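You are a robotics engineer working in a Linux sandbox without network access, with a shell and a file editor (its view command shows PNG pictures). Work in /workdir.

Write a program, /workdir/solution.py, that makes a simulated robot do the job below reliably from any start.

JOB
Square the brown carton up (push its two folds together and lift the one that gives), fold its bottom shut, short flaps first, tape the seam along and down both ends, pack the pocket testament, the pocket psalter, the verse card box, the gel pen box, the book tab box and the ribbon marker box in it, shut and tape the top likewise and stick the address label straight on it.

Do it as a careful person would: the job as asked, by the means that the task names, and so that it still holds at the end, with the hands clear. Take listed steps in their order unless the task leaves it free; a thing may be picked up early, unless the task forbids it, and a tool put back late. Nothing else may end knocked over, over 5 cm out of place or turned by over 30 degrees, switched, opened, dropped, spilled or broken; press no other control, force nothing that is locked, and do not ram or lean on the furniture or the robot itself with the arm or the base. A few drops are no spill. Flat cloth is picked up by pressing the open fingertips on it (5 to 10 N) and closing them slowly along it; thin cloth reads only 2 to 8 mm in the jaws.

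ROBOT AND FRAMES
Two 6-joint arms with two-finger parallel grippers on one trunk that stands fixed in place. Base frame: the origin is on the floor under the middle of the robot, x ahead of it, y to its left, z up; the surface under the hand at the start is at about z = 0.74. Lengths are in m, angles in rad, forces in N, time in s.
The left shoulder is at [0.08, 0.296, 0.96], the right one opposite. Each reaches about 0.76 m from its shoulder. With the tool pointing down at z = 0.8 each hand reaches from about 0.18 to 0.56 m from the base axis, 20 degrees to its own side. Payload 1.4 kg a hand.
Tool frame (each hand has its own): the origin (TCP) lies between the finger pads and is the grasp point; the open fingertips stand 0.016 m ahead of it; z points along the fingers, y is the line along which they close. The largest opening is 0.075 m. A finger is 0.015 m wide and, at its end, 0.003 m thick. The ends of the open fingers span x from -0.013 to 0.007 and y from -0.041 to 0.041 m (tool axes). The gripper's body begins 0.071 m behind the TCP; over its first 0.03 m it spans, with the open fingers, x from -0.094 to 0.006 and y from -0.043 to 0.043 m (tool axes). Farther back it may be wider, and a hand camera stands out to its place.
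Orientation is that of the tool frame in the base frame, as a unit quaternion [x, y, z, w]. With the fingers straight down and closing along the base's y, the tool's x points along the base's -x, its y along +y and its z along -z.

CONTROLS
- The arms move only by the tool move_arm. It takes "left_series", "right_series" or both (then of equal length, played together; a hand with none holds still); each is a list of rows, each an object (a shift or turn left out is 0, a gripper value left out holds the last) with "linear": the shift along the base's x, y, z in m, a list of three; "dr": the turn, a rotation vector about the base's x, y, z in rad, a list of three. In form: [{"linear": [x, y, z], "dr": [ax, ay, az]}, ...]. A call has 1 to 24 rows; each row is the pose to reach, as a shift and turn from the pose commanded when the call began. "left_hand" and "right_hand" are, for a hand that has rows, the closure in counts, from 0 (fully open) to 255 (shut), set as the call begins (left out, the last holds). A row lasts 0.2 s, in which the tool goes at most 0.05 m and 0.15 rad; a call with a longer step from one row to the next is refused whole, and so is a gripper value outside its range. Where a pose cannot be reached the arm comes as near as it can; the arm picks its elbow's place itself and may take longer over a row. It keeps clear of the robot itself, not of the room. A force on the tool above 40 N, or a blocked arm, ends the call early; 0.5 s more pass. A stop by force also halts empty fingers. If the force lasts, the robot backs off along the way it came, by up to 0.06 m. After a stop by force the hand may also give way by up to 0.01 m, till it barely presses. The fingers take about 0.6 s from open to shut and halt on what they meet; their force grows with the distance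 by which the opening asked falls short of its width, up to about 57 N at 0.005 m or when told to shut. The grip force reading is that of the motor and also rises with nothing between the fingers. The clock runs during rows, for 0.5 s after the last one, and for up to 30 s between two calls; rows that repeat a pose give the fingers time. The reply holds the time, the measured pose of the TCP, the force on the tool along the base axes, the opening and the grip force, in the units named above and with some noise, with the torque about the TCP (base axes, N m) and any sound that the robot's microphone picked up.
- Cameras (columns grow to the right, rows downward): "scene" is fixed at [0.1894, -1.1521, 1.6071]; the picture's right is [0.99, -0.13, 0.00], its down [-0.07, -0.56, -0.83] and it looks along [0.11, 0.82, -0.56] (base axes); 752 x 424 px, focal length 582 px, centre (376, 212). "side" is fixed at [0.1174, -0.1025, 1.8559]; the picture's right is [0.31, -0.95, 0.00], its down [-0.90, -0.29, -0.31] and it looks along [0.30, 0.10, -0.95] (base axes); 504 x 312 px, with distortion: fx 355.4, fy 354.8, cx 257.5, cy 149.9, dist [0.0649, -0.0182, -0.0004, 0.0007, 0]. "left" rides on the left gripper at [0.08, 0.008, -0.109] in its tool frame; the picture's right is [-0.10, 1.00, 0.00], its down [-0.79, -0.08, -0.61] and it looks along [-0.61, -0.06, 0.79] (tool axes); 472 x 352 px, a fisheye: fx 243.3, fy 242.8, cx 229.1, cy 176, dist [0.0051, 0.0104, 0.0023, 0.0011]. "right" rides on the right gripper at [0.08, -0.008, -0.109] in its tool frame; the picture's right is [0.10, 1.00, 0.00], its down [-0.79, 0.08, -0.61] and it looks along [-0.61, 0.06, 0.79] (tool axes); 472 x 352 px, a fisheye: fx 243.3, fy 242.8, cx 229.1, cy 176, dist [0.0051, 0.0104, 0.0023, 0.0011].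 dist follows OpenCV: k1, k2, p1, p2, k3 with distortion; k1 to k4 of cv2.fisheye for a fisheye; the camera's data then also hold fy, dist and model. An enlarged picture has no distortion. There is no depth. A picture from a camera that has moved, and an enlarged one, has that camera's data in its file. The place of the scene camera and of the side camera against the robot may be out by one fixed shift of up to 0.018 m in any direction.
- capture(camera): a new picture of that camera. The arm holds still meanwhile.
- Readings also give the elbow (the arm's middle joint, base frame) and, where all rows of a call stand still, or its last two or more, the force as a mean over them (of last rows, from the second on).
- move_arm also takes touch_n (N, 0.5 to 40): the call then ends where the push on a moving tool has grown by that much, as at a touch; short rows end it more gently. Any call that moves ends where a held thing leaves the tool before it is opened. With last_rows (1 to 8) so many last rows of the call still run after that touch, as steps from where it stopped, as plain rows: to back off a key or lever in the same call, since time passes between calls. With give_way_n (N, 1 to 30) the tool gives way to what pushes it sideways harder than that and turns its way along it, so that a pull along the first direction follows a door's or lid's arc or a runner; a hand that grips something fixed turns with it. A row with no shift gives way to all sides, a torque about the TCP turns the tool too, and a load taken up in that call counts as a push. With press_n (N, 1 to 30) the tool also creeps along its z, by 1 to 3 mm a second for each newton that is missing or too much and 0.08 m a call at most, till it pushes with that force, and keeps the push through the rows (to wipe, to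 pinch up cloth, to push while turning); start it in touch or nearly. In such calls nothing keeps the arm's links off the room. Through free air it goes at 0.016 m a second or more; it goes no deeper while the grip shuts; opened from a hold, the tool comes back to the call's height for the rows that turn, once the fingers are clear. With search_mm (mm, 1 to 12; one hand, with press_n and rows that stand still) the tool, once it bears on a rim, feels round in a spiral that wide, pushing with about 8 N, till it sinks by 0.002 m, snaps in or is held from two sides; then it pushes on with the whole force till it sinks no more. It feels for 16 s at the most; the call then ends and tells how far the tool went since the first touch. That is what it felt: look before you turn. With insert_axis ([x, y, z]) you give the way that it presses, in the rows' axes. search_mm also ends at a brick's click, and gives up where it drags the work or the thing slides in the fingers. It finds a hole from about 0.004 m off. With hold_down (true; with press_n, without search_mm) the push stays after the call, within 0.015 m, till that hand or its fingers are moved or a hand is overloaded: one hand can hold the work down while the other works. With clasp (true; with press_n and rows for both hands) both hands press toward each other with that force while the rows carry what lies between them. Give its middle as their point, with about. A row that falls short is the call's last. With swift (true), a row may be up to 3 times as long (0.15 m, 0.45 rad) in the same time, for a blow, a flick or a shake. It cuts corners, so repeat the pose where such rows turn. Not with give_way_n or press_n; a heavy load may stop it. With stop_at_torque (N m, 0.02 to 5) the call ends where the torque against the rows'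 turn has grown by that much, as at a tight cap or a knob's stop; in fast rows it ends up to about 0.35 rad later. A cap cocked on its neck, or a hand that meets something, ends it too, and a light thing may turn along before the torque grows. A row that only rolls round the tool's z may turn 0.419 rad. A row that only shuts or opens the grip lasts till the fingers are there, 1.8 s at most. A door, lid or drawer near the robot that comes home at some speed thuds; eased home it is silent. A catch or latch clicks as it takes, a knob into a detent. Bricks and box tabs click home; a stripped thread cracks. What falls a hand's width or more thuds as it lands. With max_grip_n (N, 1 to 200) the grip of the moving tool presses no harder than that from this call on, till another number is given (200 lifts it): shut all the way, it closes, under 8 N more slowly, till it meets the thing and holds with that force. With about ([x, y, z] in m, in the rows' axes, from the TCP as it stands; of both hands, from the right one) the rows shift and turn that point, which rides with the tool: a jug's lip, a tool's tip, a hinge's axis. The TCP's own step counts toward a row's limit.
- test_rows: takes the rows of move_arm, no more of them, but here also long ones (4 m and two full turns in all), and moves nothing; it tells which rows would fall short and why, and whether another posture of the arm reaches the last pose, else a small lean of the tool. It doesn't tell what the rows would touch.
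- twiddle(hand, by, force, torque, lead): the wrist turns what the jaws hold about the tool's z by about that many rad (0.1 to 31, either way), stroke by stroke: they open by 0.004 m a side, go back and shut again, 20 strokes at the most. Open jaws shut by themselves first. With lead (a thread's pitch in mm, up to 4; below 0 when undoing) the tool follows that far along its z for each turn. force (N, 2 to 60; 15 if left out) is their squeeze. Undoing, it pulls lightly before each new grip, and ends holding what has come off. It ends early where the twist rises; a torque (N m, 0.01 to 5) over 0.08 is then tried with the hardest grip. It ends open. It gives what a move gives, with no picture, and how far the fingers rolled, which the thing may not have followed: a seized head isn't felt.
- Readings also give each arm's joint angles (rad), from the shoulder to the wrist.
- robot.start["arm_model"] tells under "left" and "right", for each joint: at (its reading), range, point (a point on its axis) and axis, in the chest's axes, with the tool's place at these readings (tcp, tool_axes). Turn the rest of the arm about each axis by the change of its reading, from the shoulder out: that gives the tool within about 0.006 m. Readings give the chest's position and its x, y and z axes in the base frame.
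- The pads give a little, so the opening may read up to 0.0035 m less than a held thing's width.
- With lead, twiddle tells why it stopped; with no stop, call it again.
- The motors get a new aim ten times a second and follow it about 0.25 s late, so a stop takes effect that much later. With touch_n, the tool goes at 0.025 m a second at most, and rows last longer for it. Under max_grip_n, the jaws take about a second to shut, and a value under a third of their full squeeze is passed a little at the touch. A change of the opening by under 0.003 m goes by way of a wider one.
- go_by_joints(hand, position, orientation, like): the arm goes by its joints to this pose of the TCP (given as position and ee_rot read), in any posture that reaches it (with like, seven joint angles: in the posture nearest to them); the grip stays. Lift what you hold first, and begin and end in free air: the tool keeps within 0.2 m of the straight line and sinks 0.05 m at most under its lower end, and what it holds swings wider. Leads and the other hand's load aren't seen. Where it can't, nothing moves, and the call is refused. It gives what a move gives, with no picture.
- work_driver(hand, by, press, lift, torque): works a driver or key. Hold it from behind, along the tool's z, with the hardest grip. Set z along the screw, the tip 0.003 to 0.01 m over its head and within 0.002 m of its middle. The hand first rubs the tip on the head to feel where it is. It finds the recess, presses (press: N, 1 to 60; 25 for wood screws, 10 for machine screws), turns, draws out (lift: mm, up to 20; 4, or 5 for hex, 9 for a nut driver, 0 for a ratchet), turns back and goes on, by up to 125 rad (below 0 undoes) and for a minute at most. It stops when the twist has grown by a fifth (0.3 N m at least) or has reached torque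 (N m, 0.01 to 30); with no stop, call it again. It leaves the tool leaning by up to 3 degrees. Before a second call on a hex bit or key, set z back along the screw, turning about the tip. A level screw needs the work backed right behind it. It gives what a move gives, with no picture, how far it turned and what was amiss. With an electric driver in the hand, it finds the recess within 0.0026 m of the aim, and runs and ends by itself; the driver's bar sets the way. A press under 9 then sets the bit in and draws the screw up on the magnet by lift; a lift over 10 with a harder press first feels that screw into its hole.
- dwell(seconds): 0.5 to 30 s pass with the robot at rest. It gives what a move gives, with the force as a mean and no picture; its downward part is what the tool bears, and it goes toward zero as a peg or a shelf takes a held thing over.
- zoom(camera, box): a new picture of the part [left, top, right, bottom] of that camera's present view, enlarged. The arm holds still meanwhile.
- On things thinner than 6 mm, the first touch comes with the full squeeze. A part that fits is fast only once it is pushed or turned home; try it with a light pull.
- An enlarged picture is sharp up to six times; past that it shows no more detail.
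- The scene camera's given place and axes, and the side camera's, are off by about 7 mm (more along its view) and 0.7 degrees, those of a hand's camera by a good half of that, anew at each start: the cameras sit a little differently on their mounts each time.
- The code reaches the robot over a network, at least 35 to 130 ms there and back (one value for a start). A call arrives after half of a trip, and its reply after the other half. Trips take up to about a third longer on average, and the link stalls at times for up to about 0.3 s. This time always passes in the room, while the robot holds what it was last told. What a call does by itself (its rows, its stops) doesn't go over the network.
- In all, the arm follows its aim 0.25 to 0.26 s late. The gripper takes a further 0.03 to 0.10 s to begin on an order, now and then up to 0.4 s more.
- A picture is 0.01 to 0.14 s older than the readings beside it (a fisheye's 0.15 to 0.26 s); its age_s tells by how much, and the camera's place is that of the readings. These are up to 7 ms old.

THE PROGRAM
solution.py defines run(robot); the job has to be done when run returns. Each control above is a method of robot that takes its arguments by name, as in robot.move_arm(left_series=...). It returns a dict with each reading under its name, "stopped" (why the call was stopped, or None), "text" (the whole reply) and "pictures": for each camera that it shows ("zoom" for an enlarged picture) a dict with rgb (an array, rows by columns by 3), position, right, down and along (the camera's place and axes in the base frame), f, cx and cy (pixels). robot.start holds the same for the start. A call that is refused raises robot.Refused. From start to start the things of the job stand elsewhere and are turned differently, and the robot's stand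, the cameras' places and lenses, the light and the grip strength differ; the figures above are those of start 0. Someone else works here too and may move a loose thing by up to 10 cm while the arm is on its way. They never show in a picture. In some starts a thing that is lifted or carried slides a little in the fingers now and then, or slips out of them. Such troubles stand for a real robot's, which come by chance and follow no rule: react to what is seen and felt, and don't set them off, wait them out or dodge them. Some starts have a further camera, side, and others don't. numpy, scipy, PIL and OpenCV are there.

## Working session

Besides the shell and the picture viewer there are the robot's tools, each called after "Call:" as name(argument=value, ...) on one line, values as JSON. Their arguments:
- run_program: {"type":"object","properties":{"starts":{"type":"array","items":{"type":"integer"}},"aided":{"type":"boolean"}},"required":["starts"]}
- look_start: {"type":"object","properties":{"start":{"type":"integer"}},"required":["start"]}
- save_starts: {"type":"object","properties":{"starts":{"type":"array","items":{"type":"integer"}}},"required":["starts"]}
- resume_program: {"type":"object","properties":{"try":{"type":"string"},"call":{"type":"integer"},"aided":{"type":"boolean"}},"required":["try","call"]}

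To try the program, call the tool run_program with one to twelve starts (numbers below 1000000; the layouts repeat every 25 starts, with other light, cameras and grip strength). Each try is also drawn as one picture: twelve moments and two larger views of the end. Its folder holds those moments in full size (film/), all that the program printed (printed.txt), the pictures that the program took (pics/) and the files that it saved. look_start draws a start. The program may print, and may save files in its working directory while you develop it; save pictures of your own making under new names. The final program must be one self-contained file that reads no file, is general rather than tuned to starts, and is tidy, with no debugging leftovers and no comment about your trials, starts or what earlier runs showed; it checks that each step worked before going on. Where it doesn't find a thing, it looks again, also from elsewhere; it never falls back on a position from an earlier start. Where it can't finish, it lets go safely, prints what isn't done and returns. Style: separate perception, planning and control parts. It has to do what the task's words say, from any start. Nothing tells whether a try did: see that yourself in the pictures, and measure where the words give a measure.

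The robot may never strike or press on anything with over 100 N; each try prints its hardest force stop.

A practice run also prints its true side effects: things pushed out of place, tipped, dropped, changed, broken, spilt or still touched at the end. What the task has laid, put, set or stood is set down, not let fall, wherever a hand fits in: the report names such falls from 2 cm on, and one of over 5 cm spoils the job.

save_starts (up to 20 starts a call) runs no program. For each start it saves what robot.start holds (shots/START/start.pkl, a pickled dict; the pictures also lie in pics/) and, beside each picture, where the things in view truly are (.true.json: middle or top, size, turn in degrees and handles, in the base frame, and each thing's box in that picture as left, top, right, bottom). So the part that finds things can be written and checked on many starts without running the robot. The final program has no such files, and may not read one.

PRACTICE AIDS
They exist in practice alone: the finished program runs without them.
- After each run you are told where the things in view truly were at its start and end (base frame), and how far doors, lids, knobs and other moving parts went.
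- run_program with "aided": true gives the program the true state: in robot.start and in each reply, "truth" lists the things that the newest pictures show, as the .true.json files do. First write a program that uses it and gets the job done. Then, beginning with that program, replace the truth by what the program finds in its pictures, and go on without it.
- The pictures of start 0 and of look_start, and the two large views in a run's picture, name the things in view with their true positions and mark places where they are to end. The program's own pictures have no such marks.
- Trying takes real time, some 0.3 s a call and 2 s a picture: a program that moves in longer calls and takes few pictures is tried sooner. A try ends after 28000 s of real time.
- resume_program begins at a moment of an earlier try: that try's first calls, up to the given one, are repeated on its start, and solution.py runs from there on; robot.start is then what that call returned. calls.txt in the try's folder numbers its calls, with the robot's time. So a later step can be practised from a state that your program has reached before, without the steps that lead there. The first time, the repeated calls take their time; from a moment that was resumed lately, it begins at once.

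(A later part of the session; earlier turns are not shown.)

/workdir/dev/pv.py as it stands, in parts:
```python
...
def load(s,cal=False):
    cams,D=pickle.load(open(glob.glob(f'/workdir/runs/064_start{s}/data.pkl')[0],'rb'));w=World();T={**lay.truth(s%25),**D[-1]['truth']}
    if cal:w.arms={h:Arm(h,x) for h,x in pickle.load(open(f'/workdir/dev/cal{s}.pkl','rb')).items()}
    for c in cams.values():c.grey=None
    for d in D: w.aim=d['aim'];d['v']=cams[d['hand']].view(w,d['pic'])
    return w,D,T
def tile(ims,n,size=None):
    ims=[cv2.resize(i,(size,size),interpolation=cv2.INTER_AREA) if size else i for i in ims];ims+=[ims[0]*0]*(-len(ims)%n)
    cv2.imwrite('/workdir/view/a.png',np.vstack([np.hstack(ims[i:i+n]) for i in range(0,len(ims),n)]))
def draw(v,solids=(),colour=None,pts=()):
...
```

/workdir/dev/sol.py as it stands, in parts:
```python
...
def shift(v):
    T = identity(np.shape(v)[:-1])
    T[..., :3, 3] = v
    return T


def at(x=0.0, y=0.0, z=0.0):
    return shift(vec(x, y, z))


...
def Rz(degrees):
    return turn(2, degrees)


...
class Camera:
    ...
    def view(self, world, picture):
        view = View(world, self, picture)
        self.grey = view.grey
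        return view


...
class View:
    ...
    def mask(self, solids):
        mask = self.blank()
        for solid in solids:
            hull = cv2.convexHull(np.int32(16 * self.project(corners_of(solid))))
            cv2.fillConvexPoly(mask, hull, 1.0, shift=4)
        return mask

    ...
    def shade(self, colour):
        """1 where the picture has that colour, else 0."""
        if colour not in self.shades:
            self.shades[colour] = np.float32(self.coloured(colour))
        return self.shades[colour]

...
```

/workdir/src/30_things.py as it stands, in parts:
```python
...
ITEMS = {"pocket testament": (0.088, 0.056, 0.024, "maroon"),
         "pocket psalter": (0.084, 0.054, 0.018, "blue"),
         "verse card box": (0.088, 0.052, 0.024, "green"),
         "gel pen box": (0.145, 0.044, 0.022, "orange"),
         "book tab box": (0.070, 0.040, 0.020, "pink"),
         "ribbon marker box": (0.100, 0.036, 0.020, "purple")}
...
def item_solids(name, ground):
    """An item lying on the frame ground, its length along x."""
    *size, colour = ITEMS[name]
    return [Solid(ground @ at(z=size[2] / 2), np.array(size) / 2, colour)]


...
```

```bash
cd /workdir; for s in 436 440; do DROP='gun|label' W=150 tools/lg $s 099 'step 7 ' 'step 8' | grep -E "held thing|packed|item|stow.(land|free)|not to be" | sed 's/ c\[.*t90//' | cut -c1-130; done; sed -n '1,42p;125,146p' src/42_fitting.py; grep -n "^ITEMS" -A4 src/30_things.py; cat > dev/pk.py <<'E'
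import pickle,glob,sys
from sol import *
T=[]
for f in sys.argv[1:]:
    D=pickle.load(open(glob.glob('runs/%s_start%s/see_0%s*'%tuple(f.split(':')))[0],'rb'));name=D['args'][0];t=D['truth'][name]
    G=D['S']@shift(t['centre'])@Rz(t['yaw']+90)@at(z=-ITEMS[name][2]/2)
    for p in D['pics'][:1]:
        v=pickle.loads(p['cam']).view(pickle.loads(p['world']),p['pic']);im=p['pic']['rgb'][:,:,::-1].copy()
        for m,c in((v.shade(ITEMS[name][3]),(0,255,0)),(v.mask(item_solids(name,G)),(255,255,0)),(v.clear,(0,0,255))):
            cv2.drawContours(im,cv2.findContours(np.uint8(m),cv2.RETR_LIST,1)[0],-1,c,1)
        im=cv2.resize(im,(340,340));cv2.putText(im,f,(2,14),0,.5,(0,255,255),1);T.append(im)
T+=[0*T[0]]*(-len(T)%4)
cv2.imwrite('view/a.png',np.vstack([np.hstack(T[i:i+4]) for i in range(0,len(T),4)]))
E
grep -H "packed False" runs/09[49]*/log.txt | awk '{print $1,$2}' | tr '\n' ' '
```

```text
 *344 item 380,322,5 true -1,1,0 q 1.00 0s
pack the goods: stopped in row 2 (left hand): the held thing left the tool; the commanded pose is now the measured one
 #359 stow.land l:e[0 1 0] F[-4 2 3] | testament[.399,.324,.752] y94.0 t0
 #361 stow.free l:e[0 -1 0] F[-2 1 -3] | testament[.399,.324,.752] y94.0 t0
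 *363 packed False q 0s
pack the goods: the pocket testament is not to be seen in the carton
 *382 packed False q 0s
 *385 item 380,322,4 true -1,1,0 q .98 0s
 #396 stow.land l:e[1 0 3] F[-5 4 4] | testament[.407,-.032,.766] y4.0 t12
 #398 stow.free l:e[-1 -1 -2] F[-1 1 -2] | testament[.406,-.032,.759] y5.0 t0
 *400 packed True -27,-62,0 true 1,-3,-1 q 0s
 *351 item 276,345,75 true 0,1,0 q 1.00 0s
pack the goods: stopped in row 9 (left hand): the held thing left the tool; the commanded pose is now the measured one
 #366 stow.land l:e[0 0 2] F[-1 0 2] | testament[.348,.302,.769] y-3.0 t24
 #368 stow.free l:e[1 0 -1] F[3 -3 0] | testament[.348,.302,.769] y-3.0 t24
 *370 packed False q 0s
pack the goods: the pocket testament is not to be seen in the carton
 *387 packed False q 0s
 *390 item 345,301,56 true 4,1,-4 q .67 0s
 #401 stow.land l:e[0 1 1] F[-1 1 2] | testament[.417,.002,.775] y-174.0 t16
 #403 stow.free l:e[-1 -1 -2] F[8 -6 2] | testament[.414,-.002,.759] y-173.0 t0
 *405 packed True -26,-40,-5 true 3,-4,-1 q 0s
def search(views, model, guess, reach, spin):
    """The pose on the table, near the guess, at which model(pose) best covers its colours."""
    rims = {}
    for solid in model(np.eye(4)):
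        if solid.colour:
            u = np.linspace(-1, 1, 5)
            rim = UNIT_DRUM[30::4] if solid.form == "drum" else np.vstack(
                [vec(u, -1, 1), vec(u, 1, 1), vec([-1, 1], 0, 1)])
            inner = place(solid.pose, rim * np.maximum(solid.half - 0.002, 0))
            rims[solid.colour] = np.vstack([rims.get(solid.colour, np.zeros((0, 3))), inner])
    points = np.vstack(list(rims.values()))
    middle = points.mean(0) * (1, 1, 0)
    outward = 0.012 + 0.1 * norm(points - middle).max()

    def pose(trials):
        return guess @ shift(middle + trials * (1, 1, 0)) @ Rz(trials[..., 2]) @ shift(-middle)

    def score(trials):
        total, poses = 0.0, pose(trials)
        for view in views:
            for colour, inner in rims.items():
                outer = inner + outward * unit((inner - inner.mean(0)) * (1, 1, 0))
                vote = (view.shade(colour) - 0.25) * view.clear
                total += (sample(vote, view.project(place(poses, inner))).sum(1)
                          - 0.5 * sample(view.shade(colour), view.project(place(poses, outer))).sum(1))
        return total

    random, limit = np.random.default_rng(0), np.array([reach, reach, spin])
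    trials = random.uniform(-limit, limit, (1 + int(80 * reach), 1000, 3))
    leads = np.vstack(trials)[np.argsort(np.hstack([score(batch) for batch in trials]))[-50:]]
    for spread in (0.015, 0.01, 0.007, 0.005, 0.003, 0.002):
        steps = random.normal(0, spread * np.array([1, 1, 20 / outward]), (15, *leads.shape))
        trials = np.clip([leads, *(leads + steps)], -limit, limit)
        scores = score(np.vstack(trials)).reshape(len(trials), -1)
        leads = trials[scores.argmax(0), np.arange(len(leads))]
    return pose(leads[scores.max(0).argmax()])


# Points of a model's outline, as weights of its corners, with the edges found for them.
Edges = namedtuple("Edges", "weights pixels normals sought")


def locate(views, model, guess, reach, spin):
    """The pose of a rigid thing that lies on the table, and how well it fits (0 to 1)."""
    pose = search(views, model, guess, reach, spin)
    x, quality = refine(views, lambda x: model(nudged(pose, x)), [0.01, 0.01, 5])
    return nudged(pose, x), quality


def coverage(views, solids):
    """The solid angles of the solids' pictures that have their colour, and that have not."""
    areas = np.zeros(2)
    for view in views:
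        for colour in {solid.colour for solid in solids} - {None}:
            mask = view.mask([solid for solid in solids if solid.colour == colour]) * view.clear
            right = (mask * view.shade(colour)).sum()
            areas += np.array([right, mask.sum() - right]) / view.focal ** 2
    return areas


def agreement(views, solids):
    return coverage(views, solids) @ (1, -1)


28:ITEMS = {"pocket testament": (0.088, 0.056, 0.024, "maroon"),
29-         "pocket psalter": (0.084, 0.054, 0.018, "blue"),
30-         "verse card box": (0.088, 0.052, 0.024, "green"),
31-         "gel pen box": (0.145, 0.044, 0.022, "orange"),
32-         "book tab box": (0.070, 0.040, 0.020, "pink"),
runs/094_start408/log.txt: *434 runs/094_start408/log.txt: *601 runs/094_start411/log.txt: *394 runs/094_start416/log.txt: *449 runs/094_start416/log.txt: *466 runs/094_start416/log.txt: *546 runs/094_start421/log.txt: *392 runs/099_start430/log.txt: *399 runs/099_start436/log.txt: *363 runs/099_start436/log.txt: *382 runs/099_start440/log.txt: *370 runs/099_start440/log.txt: *387 runs/099_start449/log.txt: *436 runs/099_start449/log.txt: *454 
```

```bash
cd /workdir; cat /tmp/dry.txt | tail -30; wc -l src/*.py
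```

```text
    31 src/00_head.py
   124 src/10_geometry.py
   143 src/20_arm.py
   187 src/30_things.py
   153 src/40_perception.py
   274 src/42_fitting.py
   220 src/45_scout.py
   212 src/50_planning.py
   332 src/52_plan_carton.py
   191 src/54_plan_tape.py
   190 src/56_plan_goods.py
   162 src/60_control.py
   394 src/70_job.py
  2613 total
```

```bash
cd /workdir; cat src/70_job.py
```

```text
# ======================================================================================
# The job
# ======================================================================================

SWIVEL_GRIP = 12        # so light that the gun's handle turns between the pads
LIGHT_GRIP = 20


class Job:
    """The steps of the job. Each does what is left of it, so that it can be tried again."""

    TRIES = 6
    TIDY = "put the tape gun back"      # the one step without which the others can go on

    def __init__(self, robot):
        self.world = World()
        self.control = Control(robot, self.world)
        self.scout = Scout(self.control)
        self.setbacks = 0               # in the present step
        self.views = []                 # of the carton, after the latest work on it
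        self.bare = set()               # the parts of the upper end that still need tape
        self.item = None                # the name of the item that is being packed
        self.item_grip = None           # the left tool in the frame of the item that it holds
        self.pinch = None               # the arguments of label_grip, while the label is held
        self.way_back = None            # the moves that lead to where the held thing belongs

    def steps(self):
        goods = [("pack the goods", self.pack)] * len(ITEMS)
        tidy = (self.TIDY, self.return_gun)
        return [("find the things", self.scout.survey), ("square the carton", self.square),
                ("stand it bottom up", partial(self.tumble, 1)), ("fold the bottom", self.fold),
                ("tape the bottom", self.tape), tidy, ("stand it upright", partial(self.tumble, 3)), *goods,
                ("fold the top", self.fold), ("tape the top", self.tape), tidy,
                ("lay the label on", self.lay_label), ("press the label on", self.press_label)]

    def attempt(self, name, step):
        """Whether the step has worked, at once or after some setbacks."""
        for self.setbacks in range(self.TRIES):
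            try:
                if self.scout.unsettled:
                    self.scout.find_carton()
                step()
                return True
            except Setback as setback:
                print(f"{name}: {setback}")
                self.recover()
        return False

    def recover(self):
        """After a setback, note what has slipped out of the fingers, and get clear."""
        world, control = self.world, self.control
        control.wait(1)
        for hand in [hand for hand in world.load if control.width(hand) < 0.01 and self.pinch is None]:
            x, y, _ = place(control.tool(hand), all_corners(world.load[hand])).mean(0)
            self.way_back = None
            if hand == "left":
                world.items[self.item], self.item_grip = on_table(x, y), None
            else:
                world.gun = on_table(x, y, heading(world.gun_home)) @ at(0.14, -0.05, GUN_HALF_WIDTH)
                world.hold = None
            with suppress(Setback):
                control.release(hand, FULL_OPENING)
        if world.hold is not None:
            with suppress(Setback):
                control.grip("right")
        control.withdraw()

    def approach(self, find, planner, solids):
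        """Go to a manoeuvre's start, anew if the thing was moved meanwhile; gives plan and moves."""
        plan = planner(self.world)
        moves = self.control.begin(plan)
        if not self.scout.stayed(solids, plan.moves["hover"].paths):
            find()
            plan = planner(self.world)
            moves = self.control.begin(plan)
        return plan, moves

    def put_back(self):
        """Set the held thing down where it belongs."""
        over, down = self.way_back
        self.control.go(over)
        self.control.play(down)
        self.control.release(*down.paths, min(self.control.width(*down.paths) + 0.025, FULL_OPENING))
        self.way_back = None
        self.control.play(over)

    def give_up(self):
        """Put down what the hands hold, and take them away."""
        if self.world.hold is not None:
            self.attempt(self.TIDY, self.return_gun)
        if self.way_back:
            self.attempt("set down what is held", lambda: self.way_back and self.put_back())
        if self.world.carton:
            with suppress(Setback):
                self.control.stand_back()

    # ---- the carton ----

    def approach_carton(self, planner):
        return self.approach(self.scout.find_carton, planner, self.world.carton.solids())

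    @contextmanager
    def watching(self, wanted, *others):
        """Whatever comes of the work on the carton, see afterwards in which state it is."""
        before = self.world.carton
        try:
            yield
            self.world.carton = wanted
        except Setback as setback:
            print(setback)
            self.recover()
        self.views = self.scout.find_carton(wanted, before, *others)

    def square(self):
        world, control = self.world, self.control
        if self.setbacks:
            self.scout.find_gun()       # the carton may have pushed it
        if world.carton.wall < 12:
            squeeze, height = min(20 + 3 * self.setbacks, 27), (0.0093, 0.0105, 0.008)[self.setbacks % 3]
            _, moves = self.approach_carton(partial(plan_crack, squeeze=squeeze, height=height))
            with self.watching(Carton(place_to_open(world), wall=23)):
                control.play(*moves.values())
            require(world.carton.wall >= 12, "the fold has not given")
        plan, moves = self.approach_carton(plan_raise)
        ground = on_table(origin(world.carton.ground)[0], plan.values["y"])
        with self.watching(Carton(ground, wall=85), Carton(ground, wall=55)):
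            control.play(*moves.values())
        require(world.carton.wall > 77, "the walls have sprung back")

    def carry(self, tumbles):
        world = self.world
        plan, moves = self.approach_carton(partial(plan_carry, tumbles=tumbles))
        wanted = replace(world.carton, ground=destination(plan), tumbles=world.carton.tumbles + tumbles, wall=90)
        skewed = [replace(state, ground=state.ground @ Rz(skew), wall=90 - skew)
                  for state in (wanted, world.carton) for skew in (-22, 22) if state.loose]
        with self.watching(wanted, *skewed):
            self.control.play(*moves.values())
        require(world.carton.tumbles == wanted.tumbles, "the carton has not turned")

    def tumble(self, tumbles):
        world = self.world
        if world.carton.tumbles == 0 and world.carton.wall < 77:
            if abs(heading(world.carton.ground)) > 25:
                self.carry(0)
            self.square()
        while world.carton.tumbles < tumbles:
            self.carry(1)
        for _ in range(3):
            skew = 90 - world.carton.wall
            if abs(skew) < 5 or not world.carton.loose:
                return
            plan, moves = self.approach_carton(partial(plan_true_up, overshoot=np.clip(1.5 * skew, -15, 20)))
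            with self.watching(replace(world.carton, ground=destination(plan), wall=90)):
                self.control.play(*moves.values())
        require(abs(90 - world.carton.wall) < 7, "the carton is out of square")

    def seat(self, leeway=1):
        """Bring the carton back to the work place if it has wandered off and there is room to clasp it."""
        if self.world.load or at_work_place(self.world, leeway):
            return
        if plan_carry(self.world, 0).room > 0.1 - 0.1 * self.setbacks:
            self.carry(0)

    def fold(self):
        world, control = self.world, self.control
        self.seat()
        near_up, far_up = (angle < 25 for angle in world.carton.upper_flaps[:2])
        moves = self.approach_carton(plan_short_flaps)[1] if near_up and far_up else {}
        unpin = [moves.pop("unpin")] if "unpin" in moves else []
        singly = bool(world.packed) or near_up != far_up
        first, second = reversed(HANDS) if near_up and not far_up else HANDS
        states = [world.carton.with_upper_flaps(near, far, 86, 86) for near in (ROOF, 0) for far in (ROOF, 0)]
        with self.watching(*states):
            control.play(*moves.values())
            world.carton = states[-1]
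            hover, *folding, free = plan_long_flaps(world, singly).moves.values()
            if singly:
                control.go(hover.of(first))
                control.play(*(replace(move.of(first), rest=0) for move in folding), *unpin)
                hover, folding = hover.of(second), [move.of(second) for move in folding]
            control.go(hover)
            control.play(*folding, free)
        require(min(world.carton.upper_flaps) > 25, "a flap still stands up")
        self.bare = {"left end", "seam", "right end"}

    # ---- the tape ----

    def tape(self):
        world, scout = self.world, self.scout
        if self.setbacks % 2 == 0 and world.hold is not None:
            self.put_gun()      # for a fresh grip
        if self.bare and world.hold is None:
            if not self.gun_is_home():
                self.fetch_gun()
            self.seat()
            self.take_gun()
        if "right end" in self.bare or (self.bare and not self.flaps_are_held()):
            self.lay(plan_tack)
            self.bare.discard("right end")
        if self.bare:
            self.lay(plan_strip)
            self.bare = scout.bare_parts(self.views)
        if not self.bare:
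            if world.hold is not None:
                self.put_gun()
            views = scout.find_carton()
            views.append(scout.look("right", origin(world.carton.mouth @ at(y=-END_WALL)), 0.12, 0.3, 58, 42))
            self.bare = scout.bare_parts(views) - {"left end"}
        require(not self.bare, f"no tape is seen on: {', '.join(self.bare)}")

    def gun_is_home(self):
        if self.world.gun is None:
            return False
        offset = inverse(self.world.gun_home @ shift(GUN_BALANCE)) @ self.world.gun @ shift(GUN_BALANCE)
        return norm(origin(offset)) < 0.035 and abs(heading(offset)) < 20 and offset[2, 2] > cos(15)

    def return_gun(self):
        if self.world.hold is not None:
            self.put_gun()
        if not self.gun_is_home():
            self.fetch_gun()
        require(self.gun_is_home(), "the tape gun is not in its place")

    def fetch_gun(self):
        world, control, scout = self.world, self.control, self.scout
        if "right" not in world.load:
            scout.find_gun()
            if self.gun_is_home():
                return
            _, moves = self.approach(scout.find_gun, plan_fetch_gun, gun_solids(world.gun))
            control.play(moves["lower"])
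            control.grasp("right", 200, GUN_HANDLE_THICKNESS)
            world.load["right"], world.gun = gun_solids(inverse(world.tool("right")) @ world.gun), None
            self.way_back = moves["over"], moves["land"]
            control.play(moves["lift"])
        try:
            self.put_back()
        finally:
            world.gun = None if self.way_back else world.gun_home
        scout.find_gun()

    def take_gun(self):
        world, control, scout = self.world, self.control, self.scout
        left_at_home = self.gun_is_home()
        scout.find_gun()
        _, moves = self.approach(scout.find_gun, plan_take_gun, gun_solids(world.gun))
        if left_at_home and not self.gun_is_home():
            world.gun_home = world.gun      # someone else has given it a new place
        control.play(moves["lower"])
        control.grasp("right", SWIVEL_GRIP, GUN_HANDLE_THICKNESS)
        world.hold_gun((work_pitch(world) - 4, 0, 0))
        control.play(moves["swivel"])
        control.grip("right")
        control.play(moves["lift"])

    def lay(self, planner):
        world, control = self.world, self.control
        self.scout.find_hold()
        control.stand_back("right")
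        plan, moves = self.approach_carton(planner)
        require(stands_firm(world), "the carton stands over the table's edge")
        states = [world.carton.with_upper_flaps(near, far, 90, 90)
                  for near, far in ((90, 90), (90, 75), (75, 90), (75, 75), (ROOF + 5, ROOF + 5))]
        with self.watching(*states):
            control.play(moves.pop("hold"))
            world.carton, control.sounds = states[0], ""
            control.go(moves["near"])
            control.play(*moves.values(), plan.moves["hover"])
            require("rip" in control.sounds, "no tape has come off the roll")
            control.play(*control.begin(plan_strip_end(world)).values())
        require(world.hold is not None, "the tape gun has slipped out of the hand")
        require(self.flaps_are_held(), "the tape does not hold the flaps")

    def flaps_are_held(self):
        return min(self.world.carton.upper_flaps[:2]) > 85

    def put_gun(self):
        world, control = self.world, self.control
        with suppress(Setback):
            self.scout.find_hold()
            control.stand_back("left")
        moves = control.begin(plan_put_gun(world))
        control.play(moves["land"])
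        control.grip("right", SWIVEL_GRIP)
        control.play(moves["swivel"])
        control.release("right", 0.05)
        world.gun, world.hold = world.gun_home, None
        control.play(moves["free"])
        self.scout.find_gun()

    # ---- the goods and the label ----

    def pack(self):
        world, control, scout = self.world, self.control, self.scout
        if self.item is None:
            self.seat()
            self.item = next_item(world)
        elif self.item_grip is None:
            scout.find_carton()
            scout.find_packed(self.item)
        name = self.item
        if name not in world.packed:
            if self.item_grip is None:
                self.draw_near(name)
                self.pick(name)
            plan, berth = plan_stow(world, name, self.item_grip)
            moves = control.begin(plan)
            control.play(moves["enter"], moves["land"])
            control.release("left", moves["free"].opening["left"])
            self.item_grip = self.way_back = None
            world.items[name] = world.carton.ground @ at(y=0.25)        # until it is seen inside
            control.play(moves["free"])
            require(scout.find_packed(name, berth), f"the {name} is not to be seen in the carton")
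            scout.find_carton()
        self.item = None

    def draw_near(self, name):
        world, control = self.world, self.control
        self.scout.find_item(name)
        for _ in range(4):
            if within_reach(world, name):
                return
            goal = drag_goal(world, name)
            require(goal is not None, f"there is no way to bring the {name} within reach")
            control.play(*control.begin(plan_drag(world, name, goal)).values())
            world.items[name] = goal
            self.scout.find_item(name)

    def pick(self, name):
        world, control = self.world, self.control
        control.begin(plan_pick(world, name))
        require(self.scout.sights(name), f"the {name} is no longer where it was")
        plan = plan_pick(world, name)
        over, down = Move(plan.moves["hover"].paths), control.begin(plan)["lower"]
        control.play(down)
        control.grasp("left", LIGHT_GRIP, ITEMS[name][1])
        self.item_grip, self.way_back = item_grip(name, plan.values["pitch"], 0), (over, down)
        del world.items[name]
        world.load["left"] = item_solids(name, inverse(self.item_grip))
        control.play(over)

    def lay_label(self):
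        world, control, scout = self.world, self.control, self.scout
        if self.pinch is None:
            if self.setbacks and scout.label_on_carton() is not None:
                return
            self.seat(leeway=2)
            self.peel_label()
        pinch = scout.find_pinch(self.pinch)
        if pinch is None:
            scout.find_label()
            self.pinch = self.way_back = None
            control.release("right", FULL_OPENING)
            raise Setback("the label has stayed on its feeder")
        self.pinch, world.load["right"] = pinch, label_solids(inverse(label_grip(*pinch)))
        lay, pin, *let_go = control.begin(plan_label(world, pinch)).values()
        control.play(lay, pin)
        self.pinch = self.way_back = None
        del world.load["right"]
        control.play(*let_go)

    def peel_label(self):
        world, control, scout = self.world, self.control, self.scout
        scout.find_label()
        plan, moves = self.approach(scout.find_label, plan_peel, label_solids(world.feeder))
        control.play(moves["enter"])
        control.grip("right", LIGHT_GRIP)
        self.pinch = np.array([plan.values["yaw"], 0, 0])
        self.way_back = (Move({"right": at(z=0.1) @ world.tool("right")}), Move({"right": world.tool("right")}, 0.01))
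        world.load["right"] = label_solids(inverse(label_grip(*self.pinch)))
        control.play(moves["peel"])

    def press_label(self):
        world, control, scout = self.world, self.control, self.scout
        label = scout.label_on_carton()
        require(label is not None, "the label is not to be seen on the carton")
        control.play(*control.begin(plan_dab(world, label)).values())
        label = scout.label_on_carton()
        scout.find_carton()
        require(label is not None, "the label has not stayed on the carton")
        require(abs(heading(inverse(world.carton.mouth @ Rz(90)) @ label)) < 8, "the label lies askew")


def run(robot):
    job, undone = Job(robot), []
    for name, step in job.steps():
        if set(undone) - {job.TIDY} or job.world.load or not job.attempt(name, step):
            undone.append(name)
    if not undone:
        print("The carton is packed, taped and labelled.")
        return
    job.give_up()
    print("Not done: " + "; ".join(dict.fromkeys(undone)))
    print("Not packed: " + (", ".join(name for name in ITEMS if name not in job.world.packed) or "nothing"))
```

```bash
cd /workdir; cat src/45_scout.py; cat dev/pk.py; cat /tmp/dry.txt; ps aux | grep -c dry
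```

```text
class Scout:
    """Leads the hand cameras to where they see a thing, and enters what they find in the world."""

    FOUND = 0.4         # the least share of a model's outline that must be seen

    def __init__(self, control):
        self.control, self.world = control, control.world
        self.cameras = {hand: Camera(control.robot.start, hand) for hand in HANDS}
        self.unsettled = ()     # the states that the carton may be in, for as long as it is not found

    def glance(self, hand, target, radius):
        """A view of a ball round the target, from where the hand is."""
        camera = self.cameras[hand]
        return camera.view(self.world, self.control.zoom(hand, camera.box(self.world, target, radius)))

    def look(self, hand, target, radius, *stance):
        self.control.begin(plan_look(self.world, hand, target, *stance))
        return self.glance(hand, target, radius)

    def stayed(self, solids, hands):
        """Whether a thing is still where it was, as the hands that have come close see it."""
        corners = all_corners(solids)
        middle = corners.mean(0)
        views = [self.glance(hand, middle, norm(corners - middle).max() + 0.04) for hand in hands]
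        offset, quality = displacement(views, solids)
        return quality > self.FOUND and norm(offset) < 0.006

    # ---- the first look round ----

    def survey(self):
        self.calibrate()
        world = self.world
        x, y, _ = origin(world.carton.ground)
        world.zone = (world.table_edge + 0.1, x + 0.06, min(y - 0.1, 0.02), y - 0.01)
        world.gun = on_table(x + 0.14, y - 0.4) @ at(z=GUN_HALF_WIDTH)
        world.feeder = on_table(x, y - 0.5) @ at(z=LABEL_HEIGHT)
        self.find_gun()
        self.find_label()
        world.gun_home = world.gun
        self.control.stand_back("right")
        self.overview(ITEMS)

    def calibrate(self):
        """Find the flat carton, and from many views of it the errors of both arms."""
        world = self.world
        table, sheet = fixed_solids(Carton(on_table(0.36, 0.03)))
        table = table._replace(pose=at(z=0.06) @ table.pose)        # with what is not yet known on it
        world.fixed = [table, sheet]
        wide = [self.look(hand, vec(0.43, y, TABLE), 0.4, 0.4, 20) for hand, y in (("right", -0.3), ("left", 0.2))]
        ground = settle(wide, search(wide, flat_solids, on_table(0.41, 0.03), 0.2, 40))
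        world.fixed = [table, fixed_solids(Carton(ground))[1]]
        middle, views = origin(ground @ at(y=-HALF_WIDTH)), []
        for hand, s in SIDE.items():
            for distance, tilt, swing, roll in CALIBRATION_LOOKS:
                try:
                    views.append(self.look(hand, middle, 0.27, distance, tilt, s * swing, s * roll))
                except Setback:
                    self.control.withdraw()
            self.control.begin(plan_look(world, hand, vec(0.43, 0.38 * s, TABLE), 0.4, 20))
        arms, ground, qualities = calibrate(views, ground)
        require(np.sum(qualities > 0.3) >= 15, "the views of the flat carton disagree")
        world.arms, world.carton = arms, Carton(ground)
        world.fixed, world.table_edge = fixed_solids(world.carton), table_edge(views, world.carton)

    # ---- the carton ----

    def carton_views(self, wide):
        """Two views of the carton, with the hands out of the way; wide ones are taken from above."""
        world, middle = self.world, origin(self.world.carton.middle)
        self.control.stand_back()
        if wide:
            views = [self.look("left", middle, 0.45, 0.42, 25, swing) for swing in (-25, 25)]
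        else:
            views = [self.glance("left", middle, 0.3),
                     self.look("left", middle, 0.3, 0.36, 60, -40) if "right" in world.load else
                     self.glance("right", middle, 0.3)]
        others = [s for name, group in world.obstacles().items() if name in ("gun", *world.items) for s in group]
        others += [s for hand, load in world.load.items() for s in moved(world.tool(hand), load)]
        return [view.disregard(others) for view in views]

    def find_carton(self, *states):
        """See where the carton is and in which of the states; gives the views."""
        states = self.unsettled = states or self.unsettled or [self.world.carton]
        for wide, reaches in ((False, (0.04, 0.14)), (True, (0.04, 0.25))):
            views = self.carton_views(wide)
            for reach in reaches:
                fits = [fit_carton(views, state, reach) for state in states]
                fits += [(replace(carton, bottom=state.bottom, top=state.top), quality)
                         for (carton, quality), state in zip(fits, states)]
                # Brown things behind the carton must not pass for a flap, so misses count more than hits.
                carton, quality = max(fits, key=lambda fit: coverage(views, fit[0].solids()) @ (1, -3))
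                if quality > self.FOUND:
                    self.world.carton, self.unsettled = carton, ()
                    return views
        raise Setback("the carton is not to be seen")

    def bare_parts(self, views):
        """The parts of the upper end that are seen to lack tape."""
        return {part for part, share in taped_shares(views, self.world.carton).items() if share < 0.9}

    # ---- the gun and the label ----

    STANCES = ((0.33, 20), (0.4, 35, 30), (0.4, 35, -30))

    def find_gun(self):
        world, views = self.world, []
        for stance, spin in zip(self.STANCES, (50, 180, 180)):
            views.append(self.look("right", origin(world.gun @ at(-0.14, 0.05)), stance[0] - 0.06, *stance))
            lying = on_table(*origin(world.gun)[:2], heading(world.gun)) @ at(z=GUN_HALF_WIDTH)
            gun, quality = locate(views, gun_solids, lying, 0.15, spin)
            if quality > 0.6:
                world.gun = gun
                return
        gun, quality = fit_leaning_gun(views, gun)
        require(quality > self.FOUND, "the tape gun is not to be seen")
        world.gun = gun

    def sight_along_seam(self, target, radius, distance, tilt, swing, held):
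        """The left hand's view of a thing that is held over the seam, trued by the carton in it."""
        carton, target = self.world.carton, origin(target)
        along_seam = heading(carton.ground) - 90 - bearing(self.world, "left", target)
        view = self.look("left", target, radius, distance, tilt, along_seam + swing)
        view.pose = shift(-displacement([copy(view).disregard(held)], carton.solids())[0]) @ view.pose
        return view

    def find_hold(self):
        """See how the gun sits in the right hand."""
        world, control = self.world, self.control
        control.begin(plan_show_gun(world))
        gun = moved(control.tool("right"), world.load["right"])
        views = [self.sight_along_seam(world.carton.mouth @ at(0, -0.03, 0.07), 0.26, 0.38, tilt, swing, gun)
                 .disregard(world.carton.solids()) for tilt, swing in ((65, 0), (55, -15))]
        hold, quality = fit_hold(views, control.tool("right"), world.hold)
        require(quality > self.FOUND / 2, "the tape gun is not to be seen in the hand")
        world.hold_gun(hold)

    def find_label(self):
        world = self.world
        for stance in self.STANCES:
            views = [self.look("right", origin(world.feeder), stance[0] - 0.13, *stance)]
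            rough = search(views, lambda top: label_solids(top) + feeder_solids(top), world.feeder, 0.15, 30)
            label, quality = locate(views, label_solids, rough, 0.012, 6)
            if quality > self.FOUND:
                world.feeder = label
                return
        raise Setback("the label is not to be seen on its feeder")

    def find_pinch(self, guess):
        """How the right hand pinches the label, seen against the carton; None if it holds none."""
        world, control, mouth = self.world, self.control, self.world.carton.mouth
        control.go(Move(laying(mouth, guess, -0.03, 0.08)))
        views = [self.sight_along_seam(mouth @ at(0, 0.01, 0.03), 0.17, 0.3, tilt, swing,
                                       label_solids(control.tool("right") @ inverse(label_grip(*guess))))
                 for tilt, swing in ((42, 0), (32, 25))]
        pinch, quality = fit_pinch(views, control.tool("right"), guess)
        return pinch if quality > self.FOUND else None

    def label_on_carton(self):
        """The label's pose on the carton's top, or None."""
        mouth = self.world.carton.mouth
        self.control.stand_back("right")
        for stance in self.STANCES:
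            view = self.look("left", origin(mouth), 0.17, *stance)
            label, quality = locate([view], label_solids, mouth @ Rz(90), 0.06, 60)
            if quality > self.FOUND:
                return label
        return None

    # ---- the goods ----

    def overview(self, names):
        """Find goods anywhere on the left half of the table."""
        views, missing = [], set(names)
        for looks in ([(0.33, 0.28, 10, 0), (0.58, 0.28, 35, 0)], [(0.6, 0.15, 35, -25), (0.4, 0.45, 25, 20)]):
            for x, y, tilt, swing in looks if missing else ():
                views.append(self.look("left", vec(x, y, TABLE), 0.3, 0.38, tilt, swing))
                views[-1].disregard(self.world.carton.solids())
            for name in sorted(missing):
                ground, quality = locate(views, partial(item_solids, name), on_table(0.48, 0.28), 0.3, 90)
                right, wrong = coverage(views, item_solids(name, ground))
                if quality > self.FOUND or (quality > 0.1 and right > 2 * wrong):
                    self.world.items[name] = ground
                    missing.remove(name)
        require(not missing, f"not to be seen: {', '.join(missing)}")

    def find_item(self, name):
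        world = self.world
        for swing in (0, 25):
            view = self.look("left", origin(world.items[name]), 0.17, 0.3, 25, swing)
            ground, quality = locate([view.disregard(world.carton.solids())], partial(item_solids, name),
                                     world.items[name], 0.12, 90)
            if quality > self.FOUND:
                world.items[name] = ground
                return
            self.overview([name])
        raise Setback(f"the {name} is not to be seen clearly")

    def sights(self, name):
        """Whether the left hand, from close by, still sees the item; corrects its place."""
        ground, views = self.world.items[name], [self.glance("left", origin(self.world.items[name]), 0.12)]
        x, quality = refine(views, lambda x: item_solids(name, nudged(ground, x)), [0.01, 0.01, 5], (30, 15, 6))
        self.world.items[name] = nudged(ground, x)
        return quality > self.FOUND

    def find_packed(self, name, berth=None):
        """Whether the item lies in the carton: near its berth, under the hand, or else anywhere."""
        world, model = self.world, partial(item_solids, name)
        ground = world.carton.ground
        if berth is not None:
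            views = [self.glance("left", origin(ground @ berth), 0.13)]
            places = [search(views, model, ground @ berth, 0.04, 30)]
        else:
            views = [self.look("left", origin(ground), 0.17, 0.38, 5, swing) for swing in (-30, 30)]
            places = [search(views, model, ground @ at(z=FLOOR + z), 0.06, 90) for z in (0, 0.022, 0.044)]
        found = max(places, key=lambda pose: agreement(views, model(pose)))
        right, wrong = coverage(views, model(found))
        if right > 0.5 * wrong:
            world.packed[name] = inverse(ground) @ found
            world.items.pop(name, None)
        return name in world.packed
import pickle,glob,sys
from sol import *
T=[]
for f in sys.argv[1:]:
    D=pickle.load(open(glob.glob('runs/%s_start%s/see_0%s*'%tuple(f.split(':')))[0],'rb'));name=D['args'][0];t=D['truth'][name]
    G=D['S']@shift(t['centre'])@Rz(t['yaw']+90)@at(z=-ITEMS[name][2]/2)
    for p in D['pics'][:1]:
        v=pickle.loads(p['cam']).view(pickle.loads(p['world']),p['pic']);im=p['pic']['rgb'][:,:,::-1].copy()
        for m,c in((v.shade(ITEMS[name][3]),(0,255,0)),(v.mask(item_solids(name,G)),(255,255,0)),(v.clear,(0,0,255))):
            cv2.drawContours(im,cv2.findContours(np.uint8(m),cv2.RETR_LIST,1)[0],-1,c,1)
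        im=cv2.resize(im,(340,340));cv2.putText(im,f,(2,14),0,.5,(0,255,255),1);T.append(im)
T+=[0*T[0]]*(-len(T)%4)
cv2.imwrite('view/a.png',np.vstack([np.hstack(T[i:i+4]) for i in range(0,len(T),4)]))
7
```

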